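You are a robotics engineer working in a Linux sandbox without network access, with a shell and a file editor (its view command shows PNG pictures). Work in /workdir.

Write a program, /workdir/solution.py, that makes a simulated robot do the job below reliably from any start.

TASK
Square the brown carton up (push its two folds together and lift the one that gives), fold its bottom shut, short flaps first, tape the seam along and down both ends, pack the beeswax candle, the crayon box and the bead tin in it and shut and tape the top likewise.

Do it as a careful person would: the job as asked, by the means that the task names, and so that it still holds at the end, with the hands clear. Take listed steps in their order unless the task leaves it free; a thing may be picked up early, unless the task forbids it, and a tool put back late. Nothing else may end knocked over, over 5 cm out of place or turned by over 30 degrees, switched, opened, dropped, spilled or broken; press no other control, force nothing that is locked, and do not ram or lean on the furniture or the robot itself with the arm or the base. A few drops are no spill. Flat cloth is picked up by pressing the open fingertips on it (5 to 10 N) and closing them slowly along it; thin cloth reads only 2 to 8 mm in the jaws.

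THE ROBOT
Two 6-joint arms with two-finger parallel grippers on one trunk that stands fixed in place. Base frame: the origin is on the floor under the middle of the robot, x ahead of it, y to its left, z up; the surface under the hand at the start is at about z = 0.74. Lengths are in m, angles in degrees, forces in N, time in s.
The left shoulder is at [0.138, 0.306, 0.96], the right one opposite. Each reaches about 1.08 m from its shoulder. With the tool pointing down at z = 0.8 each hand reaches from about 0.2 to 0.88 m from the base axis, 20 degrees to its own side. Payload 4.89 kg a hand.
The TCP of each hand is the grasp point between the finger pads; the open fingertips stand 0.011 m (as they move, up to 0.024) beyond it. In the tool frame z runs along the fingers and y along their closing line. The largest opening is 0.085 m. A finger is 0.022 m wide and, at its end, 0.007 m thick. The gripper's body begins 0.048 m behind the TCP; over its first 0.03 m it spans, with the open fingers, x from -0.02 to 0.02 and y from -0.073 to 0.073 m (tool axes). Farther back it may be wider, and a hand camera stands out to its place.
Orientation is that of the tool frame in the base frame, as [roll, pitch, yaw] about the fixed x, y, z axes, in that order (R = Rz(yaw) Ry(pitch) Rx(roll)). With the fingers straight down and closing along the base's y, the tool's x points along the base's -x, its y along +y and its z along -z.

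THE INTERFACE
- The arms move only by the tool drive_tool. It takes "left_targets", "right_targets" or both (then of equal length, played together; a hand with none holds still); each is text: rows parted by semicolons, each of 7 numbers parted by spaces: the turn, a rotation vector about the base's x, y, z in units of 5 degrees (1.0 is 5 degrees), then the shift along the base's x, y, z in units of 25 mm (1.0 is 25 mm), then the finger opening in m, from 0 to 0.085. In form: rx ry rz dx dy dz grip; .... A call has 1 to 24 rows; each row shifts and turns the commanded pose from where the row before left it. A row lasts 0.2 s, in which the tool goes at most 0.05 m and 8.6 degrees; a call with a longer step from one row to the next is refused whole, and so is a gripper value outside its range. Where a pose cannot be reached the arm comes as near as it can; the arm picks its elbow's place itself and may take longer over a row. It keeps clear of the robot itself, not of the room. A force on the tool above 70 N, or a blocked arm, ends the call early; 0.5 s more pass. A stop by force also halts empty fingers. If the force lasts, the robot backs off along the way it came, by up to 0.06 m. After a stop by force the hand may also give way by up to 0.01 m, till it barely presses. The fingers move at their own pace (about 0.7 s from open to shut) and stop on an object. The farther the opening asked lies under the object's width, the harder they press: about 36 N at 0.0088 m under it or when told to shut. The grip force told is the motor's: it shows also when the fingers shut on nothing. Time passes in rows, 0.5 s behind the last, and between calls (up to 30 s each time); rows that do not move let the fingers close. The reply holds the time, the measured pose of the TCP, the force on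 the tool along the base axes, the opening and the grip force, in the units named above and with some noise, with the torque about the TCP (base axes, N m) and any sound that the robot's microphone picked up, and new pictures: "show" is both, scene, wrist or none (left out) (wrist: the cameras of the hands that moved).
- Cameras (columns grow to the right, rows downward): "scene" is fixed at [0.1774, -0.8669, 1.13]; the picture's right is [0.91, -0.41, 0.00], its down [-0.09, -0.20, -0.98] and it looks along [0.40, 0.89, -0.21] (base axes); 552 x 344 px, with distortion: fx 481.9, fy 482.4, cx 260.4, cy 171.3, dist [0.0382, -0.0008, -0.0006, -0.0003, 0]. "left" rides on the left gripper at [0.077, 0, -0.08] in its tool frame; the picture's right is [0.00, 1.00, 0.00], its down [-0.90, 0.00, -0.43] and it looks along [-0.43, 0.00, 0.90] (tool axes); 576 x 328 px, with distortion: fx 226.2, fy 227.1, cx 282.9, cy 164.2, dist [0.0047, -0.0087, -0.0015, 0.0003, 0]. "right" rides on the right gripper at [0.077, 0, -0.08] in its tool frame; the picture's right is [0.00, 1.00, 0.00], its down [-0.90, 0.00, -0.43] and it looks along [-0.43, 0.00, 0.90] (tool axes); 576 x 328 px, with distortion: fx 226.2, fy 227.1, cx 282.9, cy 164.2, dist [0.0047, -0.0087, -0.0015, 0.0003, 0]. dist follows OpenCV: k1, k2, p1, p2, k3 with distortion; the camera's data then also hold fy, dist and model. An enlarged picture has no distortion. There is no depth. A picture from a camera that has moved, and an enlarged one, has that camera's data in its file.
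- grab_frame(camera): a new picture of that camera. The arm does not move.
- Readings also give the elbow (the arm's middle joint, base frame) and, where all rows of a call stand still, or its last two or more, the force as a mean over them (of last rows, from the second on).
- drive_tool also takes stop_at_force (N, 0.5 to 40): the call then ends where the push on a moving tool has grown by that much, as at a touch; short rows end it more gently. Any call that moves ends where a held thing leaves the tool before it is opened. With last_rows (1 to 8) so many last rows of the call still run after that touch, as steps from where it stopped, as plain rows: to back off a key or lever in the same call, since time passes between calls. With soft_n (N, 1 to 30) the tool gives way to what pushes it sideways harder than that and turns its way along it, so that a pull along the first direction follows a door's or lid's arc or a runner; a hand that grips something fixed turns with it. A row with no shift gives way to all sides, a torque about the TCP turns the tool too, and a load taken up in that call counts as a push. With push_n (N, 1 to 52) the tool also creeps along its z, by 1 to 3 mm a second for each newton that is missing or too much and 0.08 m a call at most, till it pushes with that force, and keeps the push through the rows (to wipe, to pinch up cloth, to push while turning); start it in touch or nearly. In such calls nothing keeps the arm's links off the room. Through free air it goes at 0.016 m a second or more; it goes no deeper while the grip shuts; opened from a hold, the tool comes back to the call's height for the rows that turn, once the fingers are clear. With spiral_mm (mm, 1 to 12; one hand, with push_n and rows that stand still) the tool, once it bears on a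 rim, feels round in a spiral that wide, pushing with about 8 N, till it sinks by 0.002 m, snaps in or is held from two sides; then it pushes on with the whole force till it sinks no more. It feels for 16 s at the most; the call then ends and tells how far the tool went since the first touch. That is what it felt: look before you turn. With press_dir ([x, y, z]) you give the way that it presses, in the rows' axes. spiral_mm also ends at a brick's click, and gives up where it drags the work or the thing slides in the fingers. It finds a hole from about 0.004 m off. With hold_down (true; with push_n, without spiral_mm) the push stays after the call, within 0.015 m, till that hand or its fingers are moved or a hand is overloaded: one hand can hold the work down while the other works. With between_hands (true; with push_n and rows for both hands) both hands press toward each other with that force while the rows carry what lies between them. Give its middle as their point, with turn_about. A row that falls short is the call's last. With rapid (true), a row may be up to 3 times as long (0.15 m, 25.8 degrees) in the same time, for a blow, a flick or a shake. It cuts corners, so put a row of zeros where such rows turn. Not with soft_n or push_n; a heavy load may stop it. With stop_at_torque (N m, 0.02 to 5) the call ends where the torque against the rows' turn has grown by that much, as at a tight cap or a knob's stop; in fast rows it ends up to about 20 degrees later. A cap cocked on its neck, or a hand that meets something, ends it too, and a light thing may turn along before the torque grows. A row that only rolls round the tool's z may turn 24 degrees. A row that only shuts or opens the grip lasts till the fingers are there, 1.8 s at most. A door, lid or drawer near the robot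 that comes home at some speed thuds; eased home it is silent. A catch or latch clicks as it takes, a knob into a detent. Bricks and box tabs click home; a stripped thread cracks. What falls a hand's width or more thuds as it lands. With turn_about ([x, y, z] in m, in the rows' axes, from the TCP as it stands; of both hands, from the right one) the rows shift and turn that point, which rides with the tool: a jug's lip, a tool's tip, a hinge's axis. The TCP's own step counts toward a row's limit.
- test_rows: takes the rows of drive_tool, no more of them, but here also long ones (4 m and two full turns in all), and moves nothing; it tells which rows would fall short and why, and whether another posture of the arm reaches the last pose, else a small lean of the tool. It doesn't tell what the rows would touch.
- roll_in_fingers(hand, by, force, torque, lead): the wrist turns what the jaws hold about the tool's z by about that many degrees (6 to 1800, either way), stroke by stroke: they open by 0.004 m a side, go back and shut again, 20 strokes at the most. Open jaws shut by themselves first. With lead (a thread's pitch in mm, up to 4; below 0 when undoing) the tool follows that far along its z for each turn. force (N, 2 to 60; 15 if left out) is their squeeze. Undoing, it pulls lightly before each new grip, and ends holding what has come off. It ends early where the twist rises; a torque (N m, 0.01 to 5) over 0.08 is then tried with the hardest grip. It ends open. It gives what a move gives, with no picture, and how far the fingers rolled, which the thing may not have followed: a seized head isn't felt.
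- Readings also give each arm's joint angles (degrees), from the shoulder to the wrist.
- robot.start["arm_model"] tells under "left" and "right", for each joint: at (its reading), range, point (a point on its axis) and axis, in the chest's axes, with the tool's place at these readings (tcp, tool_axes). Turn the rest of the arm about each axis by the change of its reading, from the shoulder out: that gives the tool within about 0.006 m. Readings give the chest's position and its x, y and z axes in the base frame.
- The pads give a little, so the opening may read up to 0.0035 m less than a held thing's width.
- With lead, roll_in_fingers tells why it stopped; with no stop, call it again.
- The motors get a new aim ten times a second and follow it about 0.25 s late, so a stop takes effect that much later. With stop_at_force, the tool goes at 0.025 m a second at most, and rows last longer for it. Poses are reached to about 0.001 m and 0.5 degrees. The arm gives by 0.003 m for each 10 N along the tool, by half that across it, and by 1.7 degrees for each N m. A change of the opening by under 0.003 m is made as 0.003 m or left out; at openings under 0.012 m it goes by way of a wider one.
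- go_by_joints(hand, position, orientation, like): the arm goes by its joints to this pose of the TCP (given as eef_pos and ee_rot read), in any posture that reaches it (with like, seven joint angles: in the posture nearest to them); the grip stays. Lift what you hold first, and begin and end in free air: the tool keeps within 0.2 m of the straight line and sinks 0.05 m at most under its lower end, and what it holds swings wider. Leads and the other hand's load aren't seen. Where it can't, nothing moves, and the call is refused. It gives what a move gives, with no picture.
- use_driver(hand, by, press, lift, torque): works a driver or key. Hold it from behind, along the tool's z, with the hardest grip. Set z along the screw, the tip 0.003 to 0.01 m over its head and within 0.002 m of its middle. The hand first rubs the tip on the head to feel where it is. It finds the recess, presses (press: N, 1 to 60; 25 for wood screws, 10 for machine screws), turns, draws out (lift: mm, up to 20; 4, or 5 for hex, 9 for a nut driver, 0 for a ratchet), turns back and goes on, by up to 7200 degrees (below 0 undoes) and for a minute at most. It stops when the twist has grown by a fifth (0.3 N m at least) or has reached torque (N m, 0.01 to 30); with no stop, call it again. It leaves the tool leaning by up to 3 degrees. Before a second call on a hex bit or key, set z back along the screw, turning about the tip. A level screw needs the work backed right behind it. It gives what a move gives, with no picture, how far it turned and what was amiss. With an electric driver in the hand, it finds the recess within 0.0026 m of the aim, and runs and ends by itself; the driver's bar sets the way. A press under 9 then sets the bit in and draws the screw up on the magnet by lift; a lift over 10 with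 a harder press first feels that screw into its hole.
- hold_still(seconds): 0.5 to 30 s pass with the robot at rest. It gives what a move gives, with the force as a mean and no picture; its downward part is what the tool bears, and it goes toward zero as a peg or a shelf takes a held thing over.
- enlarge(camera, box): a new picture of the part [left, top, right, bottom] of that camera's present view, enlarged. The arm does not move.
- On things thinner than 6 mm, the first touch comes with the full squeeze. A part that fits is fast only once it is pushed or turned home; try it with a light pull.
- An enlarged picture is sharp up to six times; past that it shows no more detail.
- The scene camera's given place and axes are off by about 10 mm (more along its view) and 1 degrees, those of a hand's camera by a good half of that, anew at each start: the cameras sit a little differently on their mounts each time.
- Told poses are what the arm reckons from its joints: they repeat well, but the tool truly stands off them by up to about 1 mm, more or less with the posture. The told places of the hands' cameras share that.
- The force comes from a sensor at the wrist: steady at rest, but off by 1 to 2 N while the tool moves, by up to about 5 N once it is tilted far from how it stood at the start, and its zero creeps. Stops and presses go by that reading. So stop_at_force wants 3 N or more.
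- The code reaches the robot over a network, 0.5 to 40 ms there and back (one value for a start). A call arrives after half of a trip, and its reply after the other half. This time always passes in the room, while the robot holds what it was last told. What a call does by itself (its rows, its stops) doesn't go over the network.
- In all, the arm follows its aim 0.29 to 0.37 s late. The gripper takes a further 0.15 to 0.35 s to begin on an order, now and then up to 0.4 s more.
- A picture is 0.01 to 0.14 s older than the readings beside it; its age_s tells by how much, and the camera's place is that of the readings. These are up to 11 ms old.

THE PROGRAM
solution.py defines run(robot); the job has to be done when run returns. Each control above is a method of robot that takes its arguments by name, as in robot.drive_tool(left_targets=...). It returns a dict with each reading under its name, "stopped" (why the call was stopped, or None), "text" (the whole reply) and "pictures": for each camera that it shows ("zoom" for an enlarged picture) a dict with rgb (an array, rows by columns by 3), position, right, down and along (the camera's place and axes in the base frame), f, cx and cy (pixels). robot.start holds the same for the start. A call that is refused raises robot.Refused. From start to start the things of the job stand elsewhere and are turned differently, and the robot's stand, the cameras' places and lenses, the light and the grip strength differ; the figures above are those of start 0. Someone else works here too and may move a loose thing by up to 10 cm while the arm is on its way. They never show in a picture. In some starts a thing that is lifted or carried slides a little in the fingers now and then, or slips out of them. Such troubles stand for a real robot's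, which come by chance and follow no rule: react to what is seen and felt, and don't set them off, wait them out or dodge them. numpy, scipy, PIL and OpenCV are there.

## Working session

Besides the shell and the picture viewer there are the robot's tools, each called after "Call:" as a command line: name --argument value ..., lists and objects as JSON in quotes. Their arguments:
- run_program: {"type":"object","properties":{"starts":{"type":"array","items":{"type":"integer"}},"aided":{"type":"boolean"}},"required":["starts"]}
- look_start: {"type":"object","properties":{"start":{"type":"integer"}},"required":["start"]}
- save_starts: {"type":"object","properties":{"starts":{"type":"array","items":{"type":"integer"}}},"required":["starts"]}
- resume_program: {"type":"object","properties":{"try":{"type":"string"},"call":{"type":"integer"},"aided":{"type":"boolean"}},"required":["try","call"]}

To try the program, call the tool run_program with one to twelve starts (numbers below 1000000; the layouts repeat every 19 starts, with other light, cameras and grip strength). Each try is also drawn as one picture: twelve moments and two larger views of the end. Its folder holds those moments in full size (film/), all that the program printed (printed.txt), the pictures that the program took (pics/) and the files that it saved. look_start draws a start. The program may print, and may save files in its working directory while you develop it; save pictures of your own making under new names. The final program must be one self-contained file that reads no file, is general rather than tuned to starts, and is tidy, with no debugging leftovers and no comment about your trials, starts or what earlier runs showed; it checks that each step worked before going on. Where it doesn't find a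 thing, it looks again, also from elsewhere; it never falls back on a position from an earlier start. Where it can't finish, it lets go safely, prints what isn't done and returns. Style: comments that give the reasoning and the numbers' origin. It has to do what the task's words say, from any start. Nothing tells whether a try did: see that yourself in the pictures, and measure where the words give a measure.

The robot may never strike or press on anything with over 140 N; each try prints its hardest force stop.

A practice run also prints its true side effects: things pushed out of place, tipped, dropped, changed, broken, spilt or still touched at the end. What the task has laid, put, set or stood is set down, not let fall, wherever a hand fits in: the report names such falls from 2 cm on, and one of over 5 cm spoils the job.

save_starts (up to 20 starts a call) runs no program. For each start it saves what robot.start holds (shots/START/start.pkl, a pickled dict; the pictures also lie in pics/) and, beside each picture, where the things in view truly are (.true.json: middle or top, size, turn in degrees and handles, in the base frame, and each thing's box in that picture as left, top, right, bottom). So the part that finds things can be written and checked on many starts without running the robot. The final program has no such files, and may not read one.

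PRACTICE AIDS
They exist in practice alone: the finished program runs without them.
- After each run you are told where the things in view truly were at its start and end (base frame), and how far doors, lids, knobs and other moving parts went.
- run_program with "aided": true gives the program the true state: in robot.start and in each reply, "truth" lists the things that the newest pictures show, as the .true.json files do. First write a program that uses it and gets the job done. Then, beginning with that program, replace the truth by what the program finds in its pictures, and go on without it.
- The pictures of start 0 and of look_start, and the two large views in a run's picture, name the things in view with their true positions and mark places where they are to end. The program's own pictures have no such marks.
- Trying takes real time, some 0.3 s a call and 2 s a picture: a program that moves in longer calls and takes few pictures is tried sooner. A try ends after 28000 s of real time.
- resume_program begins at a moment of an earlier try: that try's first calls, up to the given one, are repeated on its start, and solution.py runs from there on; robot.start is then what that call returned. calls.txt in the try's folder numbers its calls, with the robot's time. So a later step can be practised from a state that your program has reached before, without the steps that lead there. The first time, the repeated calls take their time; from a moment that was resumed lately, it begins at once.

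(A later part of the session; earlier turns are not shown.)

```bash
cd /workdir && cat src/e_look.py src/f_room.py src/g_poses.py src/h_strokes.py
```

```text
# ---------------------------------------------------------------- finding things

class Eyes:
    """Takes the hands' cameras to where they see a thing, and measures it."""

    def __init__(self, robot, arms):
        self.robot, self.arms = robot, arms
        self.cameras = {hand: Camera(robot.start['pictures'][hand]) for hand in HANDS}
        self.first = [View(robot.start['pictures'][hand], self.cameras[hand]) for hand in HANDS]

    def look(self, hand):
        if self.arms.off_aim(hand) and np.linalg.norm(self.arms.force(hand)) < 3:
            self.arms.take_pose(hand)       # the aim has drifted at a stop
        return View(self.robot.grab_frame(camera=hand)['pictures'][hand], self.cameras[hand])

    @staticmethod
    def viewpoint(hand, pose, height, distance, facing, lean=0.0):
        """A pose from which the part of the picture above the fingers shows a place from this distance."""
        target = np.array([pose[0], pose[1], TABLE + height]) - 0.02 * level(facing)
        inward = np.cross((target - BASE[hand]) * [1, 1, 0], Z)
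        options = []
        for extra in range(0, 61, 5):       # a far place is seen at a slant
            R = turn(inward, extra) @ leaning(level(facing), lean)
            options.append((target - (distance - 0.08) * R[:, 2], R, 0.085))
        return max(options, key=lambda o: min(slack(hand, *o[:2]), 15))

    def survey(self):
        """Find the carton, the gun and the goods roughly, and calibrate both cameras on the way."""
        views = list(self.first)
        starts = {hand: self.arms.pose(hand)[0] for hand in HANDS}
        facing = heading(np.cross(starts['left'] - starts['right'], Z))
        for shift in (-0.04 * X, 0.12 * X, 0.2 * Y, -0.2 * Y):
            self.arms.travel(**{hand: self.viewpoint(hand, starts[hand] + shift, 0, 0.5, facing) for hand in HANDS})
            views += [self.look(hand) for hand in HANDS]
            found = {t: search(views, t, sum(starts.values()) / 2, 0.75, t.headings) for t in (FLAT, GUN, TIN)}
            if all(score > 0.45 for _, score in found.values()):
                break
        else:
            raise Failed('the carton, the tape gun and the goods are not all to be seen')
        flat, gun, tin = (found[t][0] for t in (FLAT, GUN, TIN))
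        goods = search(views, CRAYONS, tin, 0.2, CRAYONS.headings)[0]
        facing = heading(goods - gun) - 90
        for turned, lean in ((60, 10), (-60, 0)):
            self.arms.travel(left=self.viewpoint('left', 0.6 * goods + 0.4 * flat, 0, 0.42, facing - turned, lean),
                             right=self.viewpoint('right', 0.65 * gun + 0.35 * flat, 0, 0.42, facing + turned, lean))
            views += [self.look(hand) for hand in HANDS]
        self.arms.travel(left=self.viewpoint('left', goods, 0.03, 0.3, facing),
                         right=self.viewpoint('right', gun - 0.03 * level(gun[2]), 0.03, 0.33, facing))
        views += [self.look(hand) for hand in HANDS]
        self.arms.travel(left=self.viewpoint('left', flat, 0, 0.4, facing))
        views.append(self.look('left'))
        for view in views:
            view.camera.calibrate(view)
        places = {FLAT: flat, GUN: gun}
        places.update({thing: np.r_[search(views, thing, goods, 0.2, thing.headings)[0], BOARD] for thing in GOODS})
        return views, {thing: self.measure(views, thing, place)[0] for thing, place in places.items()}

    @staticmethod
    def measure(views, thing, near):
        """A thing's place, if it is within some 15 mm of this one, and whether it is truly there."""
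        place, confirmed, _ = fit(views, thing.model, near, (0.02, 0.02, 8, 0.005)[:len(near)], (16, 10, 6, 3, 2))
        log('measure', thing.name, place, place - near, confirmed)
        return place, confirmed > 0.5

    def locate(self, thing, hand, near):
        """Find a thing that has been moved: from above its last place, then from all around that."""
        for shift in (0 * X, -0.1 * X, 0.12 * X, 0.25 * Y, -0.25 * Y):
            spot = near[:3] + shift
            self.arms.travel(**{hand: self.viewpoint(hand, spot, 0, 0.48, heading(spot - BASE[hand]))})
            views = [self.look(hand)]
            rough, score = search(views, thing, spot, 0.25, thing.headings)
            log('locate', thing.name, rough, score)
            if score > 0.45:
                return self.measure(views, thing, np.r_[rough, near[3:]])[0]
        raise Failed(f'the {thing.name} is not to be seen')

    def look_aslant(self, frame, height, hands=HANDS):
        """Pictures of a place from its left and its right near corner."""
        self.arms.travel(**{hand: self.viewpoint(hand, frame, height, 0.43, frame[2] - 55 * SIDE[hand], 22) for hand in hands})
        return [self.look(hand) for hand in hands]


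# ---------------------------------------------------------------- room to work

class Room:
    """The table as a map of what is free, and how easily the arms can take a pose over it."""
    LOW = 0.06      # the height of all that lies about: the gun is the thickest thing, 0.058

    def __init__(self, views, flat, gun):
        # A spot is free if any one picture shows the table there, or if the carton or the gun lies on it.
        self.cells = plan([], 0, flat, 0.9, ())[0]
        free = np.zeros(self.cells.shape[:2], np.uint8)
        for view in views:
            free |= view.read(view.colour['green'] * view.free, view.project(self.cells)) > 0.6
        self.draw(free, placed(flat, FLAT_OUTLINE * 1.02), 1)
        for solid in GUN_BODY:
            self.draw(free, placed(gun, (solid[:, None] + drum(0, 0, 0.015, (0,))).reshape(-1, 3)), 1)
        free = cv2.morphologyEx(free, cv2.MORPH_OPEN, np.ones((2, 2), np.uint8))
        free = cv2.morphologyEx(free, cv2.MORPH_CLOSE, np.ones((3, 3), np.uint8))
        labels = cv2.connectedComponents(free)[1]
        free = np.uint8(labels == labels[len(free) // 2, len(free) // 2])
        table = cv2.fillConvexPoly(np.zeros_like(free), cv2.convexHull(cv2.findNonZero(free)), 1)
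        self.to_edge = self.distances(table)
        self.free = free | (self.to_edge < 0.015)
        self.mark_gun(gun)
        leaflet, score = search(views, LEAFLET, flat, 0.55, LEAFLET.headings)
        self.leaflet = leaflet if score > 0.45 else None

    def mark_gun(self, pose):
        """Enter where the gun lies; None takes it off the map."""
        free = self.free.copy()
        for solid in GUN_BODY if pose is not None else ():
            self.draw(free, placed(pose, solid), 0)
        self.to_things = self.distances(free)

    @staticmethod
    def distances(inside):
        inside = np.uint8(inside)
        return STEP * (cv2.distanceTransform(inside, cv2.DIST_L2, 5) - cv2.distanceTransform(1 - inside, cv2.DIST_L2, 5))

    def index(self, points):
        return np.int32(np.clip(np.round((points[..., :2] - self.cells[0, 0, :2]) / STEP), 0, len(self.cells) - 1))

    def draw(self, layer, points, value):
        cv2.fillConvexPoly(layer, cv2.convexHull(self.index(points)), value)

    def lookup(self, layer, points):
        index = self.index(points)
        return layer[index[..., 1], index[..., 0]]

    def gaps(self, points):
        """How far these points are from the things on the table."""
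        height = points[..., 2] - TABLE
        beside, above = self.lookup(self.to_things, points), height - self.LOW
        gaps = np.where(above > 0, np.hypot(np.maximum(beside, 0), above), beside)
        if self.leaflet is not None:
            u, v, _ = np.moveaxis((points - [*self.leaflet[:2], 0]) @ turn(Z, self.leaflet[2]), -1, 0)
            out = np.array([sin(27) * height - cos(27) * u, np.abs(v) - 0.21, height - 0.265, u - 0.2])
            gaps = np.minimum(gaps, np.linalg.norm(np.maximum(out, 0), axis=0) + np.minimum(out.max(axis=0), 0))
        return gaps

    def ease(self, frames, why=None, load=None, **ways):
        """For each frame (x, y, heading), how easily the hands take these poses, given in that frame.

        1 stands for 15 degrees to spare in every joint and 15 mm around the arms; below 0 it can't be done.
        """
        frames = np.atleast_2d(frames)
        turns = Rotation.from_euler('z', frames[:, 2:], degrees=True).as_matrix()
        scores, arms = {}, []
        for hand, way in ways.items():
            p = all_placed(frames, [g[0] for g in way])
            R = turns[:, None] @ np.array([g[1] for g in way])
            spare, _, arm = posture(hand, p, R)
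            own = np.array([gripper(g[2]) + (load if load and hand == 'right' else []) for g in way])
            balls = np.concatenate([p[:, :, None] + np.einsum('fnij,nkj->fnki', R, own[..., :3]), arm], axis=2)
            radii = np.r_[own[0, :, 3], [0.06] * 3, [0.045] * 2, [0.06] * 4, 0.075]
            arms.append((balls, radii))
            x, y, z = np.moveaxis(balls[:, :, :-7], -1, 0)
            trunk = np.minimum(np.hypot(x, y) - 0.08, np.hypot(np.maximum(x - 0.15, 0), np.maximum(z - 0.8, 0)))
            scores[hand + ' reach'] = spare / 15
            scores[hand + ' things'] = (self.gaps(balls) - radii).min(axis=2) / 0.015
            scores[hand + ' table'] = (balls[:, :, 4:, 2] - TABLE - radii[4:]).min(axis=2) / 0.015
            scores[hand + ' trunk'] = (trunk - radii[:-7]).min(axis=2) / 0.015
            scores[hand + ' itself'] = between_balls(balls[:, :, :-9], radii[:-9], balls[:, :, -4:], radii[-4:] + 0.02) / 0.015
        if len(arms) == 2:
            (left, left_radii), (right, right_radii) = arms
            scores['arms'] = np.minimum(between_balls(left[:, :, -10:], left_radii[-10:], right, right_radii),
                                        between_balls(left, left_radii, right[:, :, -10:], right_radii[-10:])) / 0.015
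        if why is not None: why.update({k: v[0] for k, v in scores.items()})
        return np.min([score.min(axis=1) for score in scores.values()], axis=0)


def gripper(opening):
    """Balls (x, y, z, radius) in the tool frame that stand for fingertips, knuckles, body and camera."""
    y = opening / 2
    return [(0, side * at, z, r) for at, z, r in ((y + 0.003, tip(opening) - 0.008, 0.012), (0.3 * y + 0.042, -0.05, 0.02))
            for side in (1, -1)] + [(-0.01, 0, -0.1, 0.045), (0, 0, -0.17, 0.045), (0.08, 0, -0.1, 0.028)]


def between_balls(a, a_radii, b, b_radii):
    return (np.linalg.norm(a[..., None, :] - b[..., None, :, :], axis=-1) - a_radii[:, None] - b_radii).min(axis=(-1, -2))


# ---------------------------------------------------------------- where the hands go
# Poses are (position, orientation, opening) in the carton's frame: x along the seam and away from
# the robot, y to the left, z from the table top.


def on(frame, pose):
    """A pose, or a list of them, taken from a frame (x, y, heading) to the base frame."""
    if isinstance(pose, list):
        return [on(frame, p) for p in pose]
    return placed(frame, pose[0]), turn(Z, frame[2]) @ pose[1], pose[2]


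def shifted(pose, by):
    return pose[0] + by, pose[1], pose[2]


def fingertips(point, R, opening):
    """The pose that puts the middle between the fingertips at a point."""
    return np.asarray(point, float) - tip(opening) * R[:, 2], R, opening


def at_fold(hand, angle, squeeze, lap=0.003, lean=0.0):
    """A hand's two fingers against a fold of the carton, which rests on its lowest hinge at y = 0.

    The wall from that hinge to the fold (0.22 on the left, 0.15 on the right) has risen by angle.
    The fingers stand squeeze too close, and reach down past the fold by lap.
    """
    side = SIDE[hand]
    wall = 0.22 if hand == 'left' else 0.15
    R = leaning(-side * Y, lean)
    point = np.array([0, side * wall * cos(angle), 0.0035 + wall * sin(angle)])
    point += (0.0123 - squeeze) * R[:, 0] + lap * R[:, 2]      # half a finger's width and half the board
    if angle > 45:                          # a steep wall meets the leaning fingers' tips before their sides
        point += side * Y * max(lap, 0) * sin(max(lean + angle - 90, 0))
    point[2] = max(point[2], 0.0005 + 0.011 * sin(lean))
    return fingertips(point, R, 0.05)


def at_wall(hand, height, slope, gap):
    """A hand's two fingers on the middle of a long wall; slope turns both hands about the line between them."""
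    inward, along = -SIDE[hand] * Y, sin(slope) * X - cos(slope) * Z
    R = tool(cos(40) * inward + sin(40) * along, sin(40) * inward - cos(40) * along)
    return fingertips(height * Z - (0.0785 + gap) * inward - 0.011 * R[:, 0], R, 0.07)


def on_flap(hinge, inward, angle, radius, R, opening, off=0.0):
    """Fingertips on the outside of a flap that has been folded inward by angle, radius from its hinge."""
    normal = sin(angle) * Z - cos(angle) * inward
    off += 0.0015 + 0.011 * abs(normal @ R[:, 0]) + 0.007 * abs(normal @ R[:, 1]) / (2 if opening else 1)    # half a board, half a finger
    return fingertips(hinge + radius * (sin(angle) * inward + cos(angle) * Z) + off * normal, R, opening)


def on_far_flap(rim, angle, off=0.0):
    """The right hand, wide open along the seam: its far finger folds the far short flap."""
    pose = on_flap(np.array([HALF_LENGTH, -0.018, rim - 0.004]), -X, angle, np.interp(angle, (0, 90), (0.06, 0.066)),
                   leaning(Y, 0), 0.085, off)
    return shifted(pose, -0.046 * X)


def on_near_flap(rim, angle, off=0.0, turned=0.0):
    return on_flap(np.array([-HALF_LENGTH, -0.012, rim - 0.004]), X, angle, np.interp(angle, (0, 90), (0.06, 0.04)),
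                   leaning(level(turned), 40), 0.0, off)


def on_long_flap(hand, rim, angle, lean, off=0.0, turned=0.0):
    side = SIDE[hand]
    return on_flap(np.array([0, side * HALF_WIDTH, rim]), -side * Y, angle, np.interp(angle, (0, 90), (0.062, 0.048)),
                   leaning(level(-side * (90 - turned)), lean), 0.0, off)


# The gun is held by its handle close to the roll, with the fingers slanted towards its nose.
GRIP, ROLLER = np.array([-0.052, -0.0175, 0]), np.array([0.141, -0.048, 0])


def at_gun(lean):
    """The hand at the handle of the lying gun, in the gun's frame."""
    return GRIP + 0.029 * Z, leaning(X, lean), 0.05


def at_goods(lean, off=0.0):
    """The hand at one of the goods, in its frame; the fingertips stay 7 mm over what it stands on."""
    return np.array([off, 0, 0.028]), leaning(X, lean), 0.075


def gun_axes(dive):
    """The gun standing over the seam with its nose pointing away, and down by dive."""
    nose = cos(dive) * X - sin(dive) * Z
    return np.column_stack([nose, np.cross(-Y, nose), -Y])


def with_roller(point, dive, hold):
    """The right hand's pose that puts the roller's middle at a point; hold is the tool's pose in the gun's frame."""
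    axes = gun_axes(dive)
    return point + axes @ (hold[0] - ROLLER), axes @ hold[1], 0.0


def on_seam(x, z, facing, dive, hold, force):
    """The roller pressed on the carton at (x, z), where its face looks away from the robot (0), up (90) or back (180).

    Arm and grip give 0.4 mm a newton along the gun, and 1.5 mm across it.
    """
    normal, lever = cos(facing) * X + sin(facing) * Z, unit(gun_axes(dive) @ (ROLLER - hold[0]))
    give = 0.0015 * normal - 0.0011 * lever * (lever @ normal)
    return with_roller(np.array([x, 0, z]) + 0.012 * normal - force * give, dive, hold)


def on_both_flaps(top, lean):
    """The left hand with a finger on each long flap, at the near end."""
    return fingertips([-0.08, 0, top + 0.011 * sin(lean)], leaning(X, lean), 0.07)


def beside_seam(top, towards):
    """The left hand, shut, on the left long flap and clear of the gun's track."""
    return fingertips([0.05 if towards == -90 else 0.02, 0.058, top + 0.011 * sin(45)], leaning(level(towards), 45), 0.0)


# ---------------------------------------------------------------- the strokes of each step
# A stroke is (speed in m a row, poses of the left hand, poses of the right hand); a hand with no
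# poses holds still. Each step has a few variants, so that an arm near its limits can take another.

def pairs(speed, poses):
    return speed, [left for left, _ in poses], [right for _, right in poses]


def folds(left, right, squeeze, lap=0.003, leans=(0, 0)):
    return at_fold('left', left, squeeze, lap, leans[0]), at_fold('right', right, squeeze, lap, leans[1])


def squaring(lean):
    """From the right angle on: past it, and down on the short wall, with the carton's middle at y = 0.

    The creases spring back by 47 degrees, so the walls are bent on to their stop at about 137.
    """
    def stroke(*rows):
        return pairs(0.01, [[shifted(pose, 0.075 * Y) for pose in folds(left, right, squeeze, lap, leans)]
                            for left, right, squeeze, lap, *leans in rows])
    return [stroke((45, 45, 0.002, 0.01, 0, 0), (55, 55, 0.002, 0.01, 4, 2), (64, 64, 0.002, 0.01, 8, 6),
                   (68.5, 68.5, 0.002, 0.01, 13, 11)),
            stroke((60, 60, 0.002, 0.01, 6, 6), (50, 48, 0.002, 0.01, 0, 6), (60, 36, 0.002, 0.01, lean / 3, 10),
                   (70, 24, 0.002, 0.01, 0.6 * lean, 18), (80, 12, 0.002, 0.01, lean, 26),
                   (86, 5, 0.001, 0.01, lean, 30), (90, 0, 0, 0.01, lean, 32)),
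            stroke((90, 0, -0.02, 0, lean, 32), (90, 0, -0.03, -0.07, lean, 32))]


def walls(height, slope, gap):
    return [at_wall(hand, height, slope, gap) for hand in HANDS]


def rolling(before, after, slope):
    """Clamp the carton by its long walls and turn its near side up; before and after are its middle's heights.

    3 mm too close on either side is about 10 N. It is carried 12 mm above where its lowest edge would touch.
    """
    return [pairs(0.045, [walls(before + 0.1, slope, 0.05), walls(before, slope, 0.025)]),
            pairs(0.006, [walls(before, slope, -0.003)]),
            pairs(0.015, [walls(before * cos(a) + after * sin(a) + 0.012, slope - a, -0.003) for a in np.arange(0, 91, 7.5)]),
            pairs(0.004, [walls(after, slope - 90, -0.003)]),
            pairs(0.006, [walls(after, slope - 90, 0.025)]),
            pairs(0.045, [walls(after + 0.15, slope - 90, 0.05)])]


def creasing(rim, variant):
    """Fold the short flaps, then the long ones over them.

    Both short flaps are pushed at once, as one alone would skew the carton. They spring back half way,
    so the right hand's open fingers hold both down till the left long flap lies well over them:
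    a push on a flap that is still steep would throw the light carton aside.
    """
    near_turn, left_turn, right_turn = variant

    def near(angle, off=0.0):
        return on_near_flap(rim, angle, off, near_turn)

    def left(angle, lean, off=0.0):
        return on_long_flap('left', rim, angle, lean, off, left_turn)

    def right(angle, off=0.0):
        return on_long_flap('right', rim, angle, 35, off, right_turn)

    back = -near(105)[1][:, 2]
    return [(0.045, [shifted(near(0, 0.03), 0.05 * Z), near(0, 0.015)],
             [shifted(on_far_flap(rim, 0, 0.015), 0.05 * Z), on_far_flap(rim, 0, 0.015)]),
            pairs(0.012, [(near(a), on_far_flap(rim, b)) for a, b in (
                (0, 0), (12, 12), (27, 25), (48, 40), (66, 52), (82, 64), (94, 76), (102, 88), (105, 98))]),
            (0.02, [shifted(near(105), 0.06 * back), shifted(near(105), 0.06 * back + 0.06 * Z)], []),
            (0.045, [(np.array([-0.15, 0.15, rim + 0.11]), leaning(unit(X - Y), 50), 0.0),
                     shifted(left(0, 55, 0.02), 0.02 * Z), left(0, 55, 0.02)], []),
            (0.01, [left(a, 55) for a in (0, 10, 20, 35, 55, 68)] + [left(78, 50)], []),
            (0.03, [], [shifted(on_far_flap(rim, 98), 0.12 * Z), shifted(right(0, 0.02), 0.07 * Z), right(0, 0.02)]),
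            (0.012, [left(84, 42), left(90, 35), left(90, 35, -0.004)], []),
            (0.012, [], [right(a) for a in (0, 10, 20, 35, 55, 70, 82, 90)] + [right(90, -0.004)]),
            (0.015, [left(90, 35, 0.09)], [right(90, 0.09)])]


def ends(strokes):
    """Both hands' poses at the start and at the end of each stroke."""
    ways = {hand: [] for hand in HANDS}
    for k, (_, *poses) in enumerate(strokes):
        for hand, way in zip(HANDS, poses):
            way = way or ways[hand][-1:]
            ways[hand] += [way[0], way[-1]] if k == 0 else [way[-1]]
    return ways


SLOPES = (45, 60, 30, 75)
CREASINGS = ((0, 0, 0), (-35, 30, 0), (0, 0, 30), (-35, 30, 30))

USUAL_HOLD = GRIP, leaning(X, 41)
TAPINGS = (list(itertools.product((100, 90), (40, 60))), list(itertools.product((25, 38), (-90, -60))))


def taping_ends(rim, part, variant, hold):
    top = rim + 0.0045
    if part == 0:
        dive, lean = variant
        left = on_both_flaps(top, lean)
        places = (0.135, -0.055, dive), (0.12, 0, 85), (0.05, 0.012, 60)
    else:
        dive, towards = variant
        left = beside_seam(top, towards)
        places = (-0.02, 0.012, 50), (-0.12, 0.012, dive), (-0.128, -0.055, dive)
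    load = [(*(np.array(c) - hold[0]) @ hold[1], r) for c, r in (((0.036, 0.011, 0), 0.053), ((-0.14, -0.0175, 0), 0.02))]
    return dict(left=[left] * 3, right=[with_roller(np.array([x, 0, top + z]), a, hold) for x, z, a in places], load=load)


# Where the goods go along the carton, the fingers' lean there, and how far off its middle each is held.
# The leans keep the gripper's camera and body off the end flaps; the goods stand 8 mm apart.
SLOTS = {CANDLE: (0.078, 20, 0.0), CRAYONS: (-0.06, -15, 0.03), TIN: (0.0165, 0, 0.0)}
```

```bash
cd /workdir && cat src/i_job.py
```

```text
# ---------------------------------------------------------------- handling

class Worker:
    """What the steps of the job are made of: strokes in a frame, presses, picking up and setting down."""
    HIGH = 0.3      # the hands travel this high over the table: the carton stands up to 0.252

    def __init__(self, robot):
        self.arms = Arms(robot)
        self.eyes = Eyes(robot, self.arms)
        self.room, self.places, self.site, self.carton = None, {}, None, None

    def easiest(self, frame, variants, ways):
        """The first variant of a step that the arms take with ease, or else the easiest."""
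        return max(variants, key=lambda variant: min(1, *self.room.ease(frame, **ways(variant))))

    def play(self, frame, strokes, rest=0):
        for speed, *poses in strokes:
            self.arms.move(speed, rest=rest, **{hand: on(frame, way) for hand, way in zip(HANDS, poses) if way})

    def come_to(self, frame, stroke):
        """Take both hands through free air to where a stroke begins."""
        self.arms.travel(**{hand: on(frame, way[0]) for hand, way in zip(HANDS, stroke[1:]) if way})

    def park(self, *hands):
        """Take hands well aside from the site."""
        sides = {hand: level(heading(self.site - BASE[hand]) + 50 * SIDE[hand]) for hand in hands}
        self.arms.travel(**{hand: (BASE[hand] + 0.47 * out + 0.15 * Z, leaning(out, 0), 0.085) for hand, out in sides.items()})

    def idle(self):
        """The force readings while nothing is touched; the sensors' zero creeps and changes with the tilt."""
        return {hand: self.arms.force(hand) for hand in HANDS}

    def push(self, hand, idle, direction):
        return (idle[hand] - self.arms.force(hand)) @ direction

    def bear(self, force, first, idle, direction, **poses):
        """Make hands push in a direction with this force.

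        poses[hand](f) is the pose that would push with f if all stood exactly where it was seen.
        Returns the f that it really takes for each hand.
        """
        told = dict.fromkeys(poses, first)
        for _ in range(7):
            self.arms.move(0.004, rest=2, **{hand: poses[hand](told[hand]) for hand in poses})
            missing = {hand: force - self.push(hand, idle, direction) for hand in poses}
            log('bear', force, told, missing)
            told = {hand: told[hand] + np.clip(missing[hand], -10, 10) for hand in poses}
            if all(abs(m) < 0.7 + 0.1 * force for m in missing.values()):
                return told
        raise Missed('a hand does not meet the carton where it was seen')

    def holds(self, hand):
        return self.arms.width(hand) > self.arms.aim[hand][2] + 0.002

    def above(self, pose):
        return shifted(pose, (TABLE + self.HIGH - pose[0][2]) * Z)

    def rise(self, hand):
        return self.arms.rise(hand, max(TABLE + self.HIGH - self.arms.aim[hand][0][2], 0), keep_on=not self.holds(hand))

    def grip(self, thing, hand, grasp, opening):
        """Grip a thing; grasp(place) is the hand's pose for it. It is measured again from close by.

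        If it is not where it was, or is missed, it is sought anew and the result is False.
        """
        def short_of(pose, by):
            return pose[0] + by * Z - 0.4 * by * pose[1][:, 2], pose[1], pose[2]

        known = self.places[thing]
        hover = (*short_of(grasp(known), 0.065)[:2], 0.085)
        self.arms.travel(**{hand: self.above(hover)})
        self.arms.move(0.035, **{hand: hover})
        place, there = self.eyes.measure([self.eyes.look(hand)], thing, known)
        if there:
            self.places[thing], goal = place, grasp(place)
            self.arms.move(0.02, **{hand: short_of(goal, 0.04)})
            if not self.arms.move(0.005, **{hand: goal}, stop_at_force=6):
                self.arms.set_opening(hand, opening)
                log('gripped', thing.name, self.arms.width(hand))
                if abs(self.arms.width(hand) - thing.width) < 0.004:
                    return True
                self.arms.set_opening(hand, goal[2])
            self.arms.move(0.02, **{hand: short_of(goal, 0.065)})
        self.rise(hand)
        self.places[thing] = self.eyes.locate(thing, hand, known)
        return False

    def lower(self, hand, goal, force):
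        """Let the hand down till what it holds rests, 12 mm past the goal at most; returns how far above it that is."""
        self.arms.move(0.005, keep_on=False, stop_at_force=force, **{hand: shifted(goal, -0.012 * Z)})
        log('lowered', self.arms.pose(hand)[0] - goal[0])
        return self.arms.pose(hand)[0][2] - goal[0][2]


# ---------------------------------------------------------------- the job

class Job(Worker):

    # -- choosing the place to work

    def look_around(self):
        views, self.places = self.eyes.survey()
        self.room = Room(views, self.places[FLAT], self.places[GUN])
        self.site = self.choose_site()

    def choose_site(self):
        """The carton's place and heading at which the hardest of all steps is easiest."""
        sites = box(np.arange(-0.2, 0.21, 0.01), np.arange(-0.2, 0.21, 0.02), range(-50, 31, 10)) + self.places[FLAT] * [1, 1, 0]
        feet = all_placed(sites, FOOT)
        ease = np.minimum(self.room.lookup(self.room.to_edge, feet) / 0.02, self.room.gaps(feet) / 0.03).min(axis=1)
        sites, ease = sites[ease > 0.45], np.minimum(ease[ease > 0.45], 1.6)
        steps = [[taping_ends(rim, part, v, USUAL_HOLD) for v in variants] for rim in RIM.values() for part, variants in enumerate(TAPINGS)]
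        steps += [[ends(rolling(*heights, slope)) for slope in SLOPES] for heights in ((0.1135, 0.0555), (0.12, 0.12))]
        steps += [[ends(squaring(lean)) for lean in (0, 30)]]
        steps += [[ends(creasing(rim, variant)) for variant in CREASINGS] for rim in RIM.values()]
        for variants in steps:
            ease = np.minimum(ease, np.max([self.room.ease(sites, **ways) for ways in variants], axis=0))
            keep = ease >= min(0.4, ease.max() - 0.6)
            sites, ease = sites[keep], ease[keep]
        log('site ease', ease.max(), len(sites), sites[np.argmax(ease - np.abs(sites[:, 2]) / 50)])
        return sites[np.argmax(ease - np.abs(sites[:, 2]) / 50)]

    # -- squaring

    def find_flat(self):
        """Measure the flat carton; returns its frame, with x along its folds."""
        near = self.places[FLAT]
        views = self.eyes.look_aslant(near + [0, 0, 90], 0)
        rough = search(views, FLAT, near, 0.2, near[2] + np.arange(-45, 46, 5))[0]
        self.places[FLAT], there = self.eyes.measure(views, FLAT, rough)
        log('flat', self.places[FLAT])
        if not there:
            raise Failed('the flat carton is not to be seen')
        return self.places[FLAT] + [0, 0, 90]

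    def place_for_flat(self, here):
        """Where the flat carton has to lie so that the fingers get at both folds; None if it lies well."""
        frames = np.r_[[here], self.site + box(np.arange(-0.08, 0.121, 0.01), np.arange(-0.12, 0.121, 0.005), range(-25, 26, 5))]
        first, *later = (all_placed(here + share * (frames - here), FLAT_OUTLINE @ turn(Z, 90)) for share in (0, 0.33, 0.66, 1))
        keep = self.room.gaps(np.concatenate(later, axis=1)).min(axis=1) >= min(self.room.gaps(first).min(), 0.005) - 0.001
        keep &= self.room.lookup(self.room.to_edge, later[-1]).min(axis=1) > -0.05
        frames = np.r_[[here], frames[keep]]
        _, left, right = pairs(0, [[shifted(pose, -0.035 * Y) for pose in folds(angle, 0, -0.004)] for angle in (0, 25)])
        ease = self.room.ease(frames, left=left, right=right)
        ease[0] -= max(abs(here[2] - self.site[2]) - 25, 0) / 5       # in the air it is turned by 30 degrees at most
        far = sum(np.linalg.norm((frames - end) * [1, 1, 0.002], axis=1) for end in (here, self.site))
        best = np.argmax(np.minimum(ease, 1.2) - 2 * far)
        log('drag', here, frames[best], ease[0], ease[best])
        return frames[best] if ease[0] < 0.5 and ease[best] > ease[0] + 0.2 else None

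    def drag(self, here, goal):
        """Slide the flat carton with a shut hand pressed on either half of it."""
        def hands(variant, height):
            x, y, lean = variant
            return {hand: [fingertips([x, y * side, height], leaning(level(-55 * side), lean), 0.0)] for hand, side in SIDE.items()}

        def pressing(hand, frame):          # the carton is 11 mm thick there, and the arm gives 0.4 mm a newton
            return lambda force: on(frame, hands(variant, 0.0125 - 0.0004 * force)[hand][0])

        variant = self.easiest([here, goal], list(itertools.product((0, -0.04), (0.14, 0.11), (15, 45))), lambda v: hands(v, 0.011))
        self.come_to(here, (0, *hands(variant, 0.1).values()))
        self.play(here, [(0.045, *hands(variant, 0.03).values())], rest=2)
        told = self.bear(6, 3, self.idle(), -Z, **{hand: pressing(hand, here) for hand in HANDS})
        self.arms.move(0.008, 2, **{hand: [pressing(hand, f)(told[hand]) for f in np.linspace(here, goal, 9)] for hand in HANDS})
        self.places[FLAT] = goal - [0, 0, 90]
        self.play(goal, [(0.02, *hands(variant, 0.1).values())])

    def square(self):
        """Push the two folds together, lift the left one, which gives, and bend the walls past the right angle."""
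        here = self.find_flat()
        for _ in range(3):
            goal = self.place_for_flat(here)
            if goal is None:
                break
            self.drag(here, goal)
            here = self.find_flat()
        # The hinge between the two lower walls lies 0.035 right of the middle; it ends 0.075 left of the site.
        start, end = here - 0.035 * level(here[2] + 90), self.site + 0.075 * level(self.site[2] + 90)
        down = pairs(0.04, [[shifted(p, rise * Z) for p in folds(0, 0, -0.007)] for rise in (0.12, 0.02)])
        self.come_to(start, down)
        self.play(start, [down, pairs(0.01, [folds(0, 0, -0.007)])], rest=2)
        idle = self.idle()
        self.play(start, [pairs(0.004, [folds(0, 0, 0.0085)])], rest=2)
        log('squeeze', [self.push(hand, idle, -side * level(start[2] + 90)) for hand, side in SIDE.items()])
        self.play(start, [pairs(0.01, [folds(angle, 0, squeeze) for angle, squeeze in (
            (1, 0.0085), (2, 0.0085), (3, 0.0085), (4, 0.008), (6, 0.008), (10, 0.007), (15, 0.006), (20, 0.005))])], rest=2)
        log('lifted', [self.push(hand, idle, -side * level(start[2] + 90)) for hand, side in SIDE.items()])
        rows = [on(start + (end - start) * share, list(folds(*row))) for share, *row in (
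            (0, 25, 5, 0.004), (0.1, 27, 15, 0.003, 0.005), (0.3, 29.5, 24, 0.0025, 0.007), (0.5, 32, 32, 0.002, 0.008),
            (0.7, 35, 35, 0.002, 0.009), (0.9, 38, 38, 0.002, 0.01), (1, 45, 45, 0.002, 0.01))]
        self.arms.move(0.012, left=[row[0] for row in rows], right=[row[1] for row in rows])
        self.play(self.site, squaring(self.easiest(self.site, (0, 30), lambda lean: ends(squaring(lean)))))
        self.carton = self.site + 0.03 * level(self.site[2] + 90)

    # -- the squared carton

    def find_carton(self, state, hands=HANDS, views=None):
        """Measure the carton where it is expected, or near there; returns the other numbers of its state's model."""
        model, height, numbers, spread = STATES[state]
        views = views or self.eyes.look_aslant(self.carton, height, hands)
        expected = np.r_[self.carton, numbers]
        fits = [fit(views, model, start, [0.015, 0.015, 5, *spread]) for start in (expected, sweep(views, model, expected, 0.12))]
        found, confirmed, doubt = max(fits, key=lambda f: f[1])
        log('carton', state, found, [round(f[1], 2) for f in fits], doubt)
        if confirmed < 0.3:
            raise Failed('the carton does not stand as it should')
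        self.carton = found[:3]
        return found[3:]

    def roll_over(self, before, after):
        slope = self.easiest([self.carton, self.site], SLOPES, lambda slope: ends(rolling(before, after, slope)))
        come, squeeze, roll, *leave = rolling(before, after, slope)
        self.come_to(self.carton, come)
        self.play(self.carton, [come], rest=2)
        idle = self.idle()
        self.play(self.carton, [squeeze], rest=2)
        log('clamp', slope, [self.push(hand, idle, -side * level(self.carton[2] + 90)) for hand, side in SIDE.items()])
        frames = np.linspace(self.carton, self.site, len(roll[1]))
        self.arms.move(roll[0], **{hand: list(map(on, frames, way)) for hand, way in zip(HANDS, roll[1:])})
        self.play(self.site, leave)
        self.carton = self.site

    def stand_up(self):
        self.find_carton('squared')
        self.roll_over(0.1135, 0.126)

    def turn_upright(self):
        self.find_carton('bottom shut')
        self.roll_over(0.126, 0.1135)
        self.find_carton('on its end')
        self.roll_over(0.1135, 0.0555)

    def fold(self, end):
        self.find_carton(end + ' open')
        *strokes, leave = creasing(RIM[end], self.easiest(self.carton, CREASINGS, lambda v: ends(creasing(RIM[end], v))))
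        self.come_to(self.carton, strokes[0])
        self.play(self.carton, strokes)
        pressed = self.idle()
        self.play(self.carton, [leave], rest=2)
        log('folded', [pressed[hand] - self.arms.force(hand) for hand in HANDS])

    # -- the tape gun

    def with_gun(self, place, hold):
        """The right hand's pose when the gun that it holds lies at this place."""
        return on(place, (hold[0] + 0.029 * Z, hold[1], 0.0))

    def slide_gun(self, goal):
        for _ in range(4):
            if self.grip(GUN, 'right', lambda place: on(place, at_gun(0)), 0.0):
                self.arms.move(0.008, 3, right=[self.with_gun(p, (GRIP, leaning(X, 0))) for p in np.linspace(self.places[GUN], goal, 5)])
                self.arms.set_opening('right', 0.05)
                self.rise('right')
                self.places[GUN] = goal
                return
        raise Failed('the tape gun could not be gripped')

    def place_for_gun(self):
        """The nearest place at which the slanted hand reaches the gun's handle."""
        moves = box(*[np.arange(-0.15, 0.151, 0.01)] * 2, range(-40, 41, 5))
        places = self.places[GUN] + moves
        body = all_placed(places, np.concatenate(GUN_BODY)[::3])
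        hands = [self.with_gun(place, USUAL_HOLD) for place in places]
        spare = slack('right', np.array([h[0] for h in hands]), np.array([h[1] for h in hands]))
        free = np.minimum(self.room.gaps(body), np.linalg.norm((body - self.site)[..., :2], axis=2) - 0.16).min(axis=1)
        good = (spare > 12) & (free > 0.01) & (self.room.lookup(self.room.to_edge, body).min(axis=1) > -0.03)
        return places[np.argmax(good - np.linalg.norm(moves * [1, 1, 0.002], axis=1))]

    def take_gun(self):
        self.room.mark_gun(None)
        for _ in range(5):
            if slack('right', *self.with_gun(self.places[GUN], USUAL_HOLD)[:2]) < 6:
                self.gun_home = self.places[GUN]
                self.slide_gun(self.place_for_gun())
            if self.grip(GUN, 'right', lambda place: on(place, at_gun(35)), 0.0):
                self.arms.rise('right', 0.03, 0.008)
                if not self.rise('right') and self.holds('right'):
                    return
        raise Failed('the tape gun could not be picked up')

    def put_gun_back(self):
        goal = self.with_gun(self.places[GUN], USUAL_HOLD)
        self.arms.travel(right=self.above(goal))
        self.arms.move(0.03, right=shifted(goal, 0.04 * Z))
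        self.lower('right', goal, 6)
        self.arms.set_opening('right', 0.05)
        self.arms.move(0.02, right=shifted(self.arms.aim['right'], -0.04 * goal[1][:, 2] + 0.01 * Z))
        self.arms.move(0.02, right=(shifted(self.arms.aim['right'], 0.03 * Z)[0], goal[1], 0.085))
        self.places[GUN], _ = self.eyes.measure([self.eyes.look('right')], GUN, self.places[GUN])
        self.room.mark_gun(self.places[GUN])
        self.rise('right')

    # -- taping

    def lay_tape(self, end, hold):
        frame, top, arms = self.carton, RIM[end] + 0.0045, self.arms
        (far_dive, lean), (near_dive, towards) = (
            self.easiest(frame, variants, lambda v: taping_ends(RIM[end], part, v, hold)) for part, variants in enumerate(TAPINGS))
        away = level(frame[2])

        def seam(x, z, facing, dive, force):
            return on(frame, on_seam(x, top + z, facing, dive, hold, force))

        def roller(x, z, dive, y=0.0):
            return on(frame, with_roller(np.array([x, y, top + z]), dive, hold))

        def pressing(pose):
            return lambda force: on(frame, shifted(pose, -0.00065 * force * Z))

        flaps, side = on_both_flaps(top, lean), beside_seam(top, towards)
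        arms.travel(left=on(frame, shifted(flaps, 0.11 * Z)))
        arms.move(0.03, rest=2, left=on(frame, shifted(flaps, 0.065 * Z)))
        idle = self.idle()
        arms.move(0.01, rest=2, left=pressing(flaps)(16))
        log('flaps pressed', self.push('left', idle, -Z), far_dive, lean, near_dive, towards)
        probe('pressed')
        arms.travel(right=self.above(roller(0.1, 0.05, 0)) if False else roller(0.135, 0.06, 75))
        arms.move(0.015, rest=2, right=[roller(0.14, 0.02, far_dive), roller(0.138, -0.06, far_dive)])
        probe('beside')
        idle = self.idle()
        force = self.bear(5, 3, idle, -away, right=lambda f: seam(0.114, -0.06, 0, far_dive, f))['right']
        arms.move(0.005, 3, right=[seam(0.114, -0.03, 0, far_dive, force), seam(0.114, -0.007, 0, far_dive - 5, force),
                                   seam(0.114, -0.006, 25, far_dive - 10, 4), seam(0.112, -0.004, 50, 78, 4),
                                   seam(0.109, -0.001, 70, 69, 5), seam(0.104, 0, 90, 60, 6)])
        force = self.bear(6, 6, idle, -Z, right=lambda f: seam(0.104, 0, 90, 60, f))['right']
        arms.move(0.006, rest=2, right=seam(0.045, 0, 90, 60, force))
        log('on top', self.push('right', idle, -Z))
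        probe('top')
        arms.move(0.015, left=[on(frame, shifted(flaps, 0.012 * Z)), on(frame, shifted(flaps, 0.05 * Z - 0.04 * X)),
                               on(frame, shifted(flaps, 0.07 * Z - 0.04 * X + 0.14 * Y))])
        arms.travel(left=on(frame, shifted(side, 0.05 * Z + 0.07 * Y)))
        arms.move(0.006, right=seam(-0.02, 0, 90, 50, force))
        arms.move(0.02, rest=2, left=on(frame, shifted(side, 0.02 * Z)))
        self.bear(13, 10, self.idle(), -Z, left=pressing(side))
        force = self.bear(6, force, idle, -Z, right=lambda f: seam(-0.03, 0, 90, 48, f))['right']
        arms.move(0.006, rest=2, right=[seam(-0.06, 0, 90, 42, force), seam(-0.104, 0, 90, near_dive + 4, force)])
        log('top end', self.push('right', idle, -Z))
        arms.move(0.005, rest=2, right=[roller(x, z, near_dive) for x, z in ((-0.114, 0.012), (-0.124, 0.007), (-0.132, -0.002), (-0.134, -0.009))])
        idle = self.idle()
        force = self.bear(6, 4, idle, away, right=lambda f: seam(-0.114, -0.009, 180, near_dive, f))['right']
        for z in (-0.03, -0.06):
            arms.move(0.005, right=seam(-0.114, z, 180, near_dive, force))
            force = self.bear(6, force, idle, away, right=lambda f: seam(-0.114, z, 180, near_dive, f))['right']
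        probe('near')
        arms.move(0.012, right=[roller(-0.15, -0.06, near_dive), roller(-0.18, -0.05, 50, -0.04), roller(-0.17, 0.0, 55, -0.12)])
        arms.move(0.015, left=on(frame, shifted(side, 0.04 * Z)), right=roller(-0.12, 0.06, 50, -0.16))

    def tape(self, end):
        self.find_carton(end + ' folded')
        self.take_gun()
        log('STEP gun')
        self.find_carton(end + ' folded', views=[self.eyes.look('left')])
        self.lay_tape(end, USUAL_HOLD)
        self.eyes.look_aslant(self.carton, 0.12, ['left'])
        self.put_gun_back()

    # -- packing

    def grasps(self, thing, leans, off):
        """The easiest way to take one of the goods where it lies, for each hand: (ease, lean, turn)."""
        place, best = self.places[thing], {}
        turns = np.array((0, 180) if thing is CRAYONS else range(-180, 180, 10))
        frames = place[:3] + turns[:, None] * Z
        for hand in HANDS:
            options = []
            for lean in leans:
                pose = at_goods(lean, off)
                ease = np.minimum(self.room.ease(frames, **{hand: [shifted(pose, h * Z) for h in (0.1, self.HIGH - 0.03)]}),
                                  [slack(hand, *on(frame, pose)[:2]) / 15 for frame in frames])
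                options.append((ease.max(), lean, turns[ease.argmax()]))
            best[hand] = max(options, key=lambda option: min(option[0], 1))
        return best

    def take(self, thing, hand, lean, turned, off):
        def grasp(place):
            return on(place[:3] + turned * Z, shifted(at_goods(lean, off), BOARD * (place[3] > BOARD / 2) * Z))
        return self.grip(thing, hand, grasp, thing.width - 0.006) and not self.rise(hand) and self.holds(hand)

    def bring_near(self, thing):
        """Fetch a thing that only a slanted hand reaches, and set it down on the table near the carton."""
        hand, (_, lean, turned) = max(self.grasps(thing, (20, 30, 40, 48), 0).items(), key=lambda item: min(item[1][0], 1))
        spots = self.carton + box(*[np.arange(-0.3, 0.31, 0.02)] * 2, range(-60, 61, 20))
        local = (spots - self.carton) @ turn(Z, self.carton[2])
        room = [np.hypot(*np.maximum(np.abs(local[:, :2]) - [0.114, 0.0785], 0).T) - 0.12,
                self.room.lookup(self.room.to_things, spots) - 0.06, self.room.lookup(self.room.to_edge, spots) - 0.05]
        spots = spots[np.min(room, axis=0) > 0]
        _, next_lean, off = SLOTS[thing]
        ease = np.minimum(self.room.ease(spots, **{hand: [at_goods(lean)]}),
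                          np.max([self.room.ease(spots, **{h: [at_goods(next_lean, off)]}) for h in self.packing_hands(thing)], axis=0))
        spot = spots[np.argmax(np.minimum(ease, 0.6) - np.linalg.norm((spots - self.places[thing][:3])[:, :2], axis=1))]
        log('bring near', thing.name, hand, lean, spot, ease.max())
        self.park(*(h for h in HANDS if h != hand))
        if self.take(thing, hand, lean, turned, 0):
            goal = (*on(spot, at_goods(lean))[:2], self.arms.aim[hand][2])
            self.arms.travel(**{hand: self.above(goal)})
            self.arms.move(0.03, **{hand: shifted(goal, 0.03 * Z)})
            self.lower(hand, goal, 3)
            self.arms.set_opening(hand, 0.075)
            self.rise(hand)
            self.places[thing] = np.r_[spot, 0]

    def packing_hands(self, thing):
        x, lean, off = SLOTS[thing]
        way = [shifted(at_goods(lean, off), x * X + h * Z) for h in (0, self.HIGH - 0.03)]
        ease = {hand: self.room.ease(self.carton, **{hand: way})[0] for hand in HANDS}
        return [hand for hand in HANDS if ease[hand] >= min(0.5, max(ease.values()))]

    def pack_one(self, thing):
        x, lean, off = SLOTS[thing]
        for _ in range(6):
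            grasps = self.grasps(thing, (lean,), off)
            hand = max(self.packing_hands(thing), key=lambda hand: min(grasps[hand][0], 1))
            if grasps[hand][0] < 0.4:
                self.bring_near(thing)
                continue
            self.park(*(h for h in HANDS if h != hand))
            if not self.take(thing, hand, lean, grasps[hand][2], off):
                continue

            def at(x, height):
                return (*on(self.carton, shifted(at_goods(lean, off), x * X + height * Z))[:2], thing.width - 0.006)

            entry = x - 0.015 * np.sign(x) * (abs(x) > 0.03)
            self.arms.travel(**{hand: self.above(at(entry, 0))})
            probe('carried', hand)
            self.arms.move(0.025, **{hand: [at(entry, 0.07), at(x, 0.06)]}, rest=1)
            self.lower(hand, at(x, 0.0075), 3)
            self.arms.set_opening(hand, thing.width + 0.008)
            self.arms.move(0.02, **{hand: [(*at(x, 0.06)[:2], thing.width + 0.008), (*at(entry, 0.07)[:2], thing.width + 0.008)]})
            self.rise(hand)
            self.arms.travel(**{hand: self.eyes.viewpoint(hand, self.carton, 0.05, 0.42, self.carton[2])})
            views = [self.eyes.look(hand)]
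            self.find_carton('top open', views=views)
            log('inside', thing.name, search(views, thing, self.carton + x * level(self.carton[2]), 0.03, self.carton[2:]))
            return
        raise Failed(f'the {thing.name} could not be packed')

    def pack(self):
        self.find_carton('top open')
        for thing in GOODS:
            self.pack_one(thing)

    def steps(self):
        return [('look', self.look_around), ('square', self.square), ('stand', self.stand_up),
                ('fold bottom', lambda: self.fold('bottom')), ('tape bottom', lambda: self.tape('bottom')),
                ('turn', self.turn_upright), ('pack', self.pack),
                ('fold top', lambda: self.fold('top')), ('tape top', lambda: self.tape('top')),
                ('end', lambda: self.find_carton('top shut'))]
```

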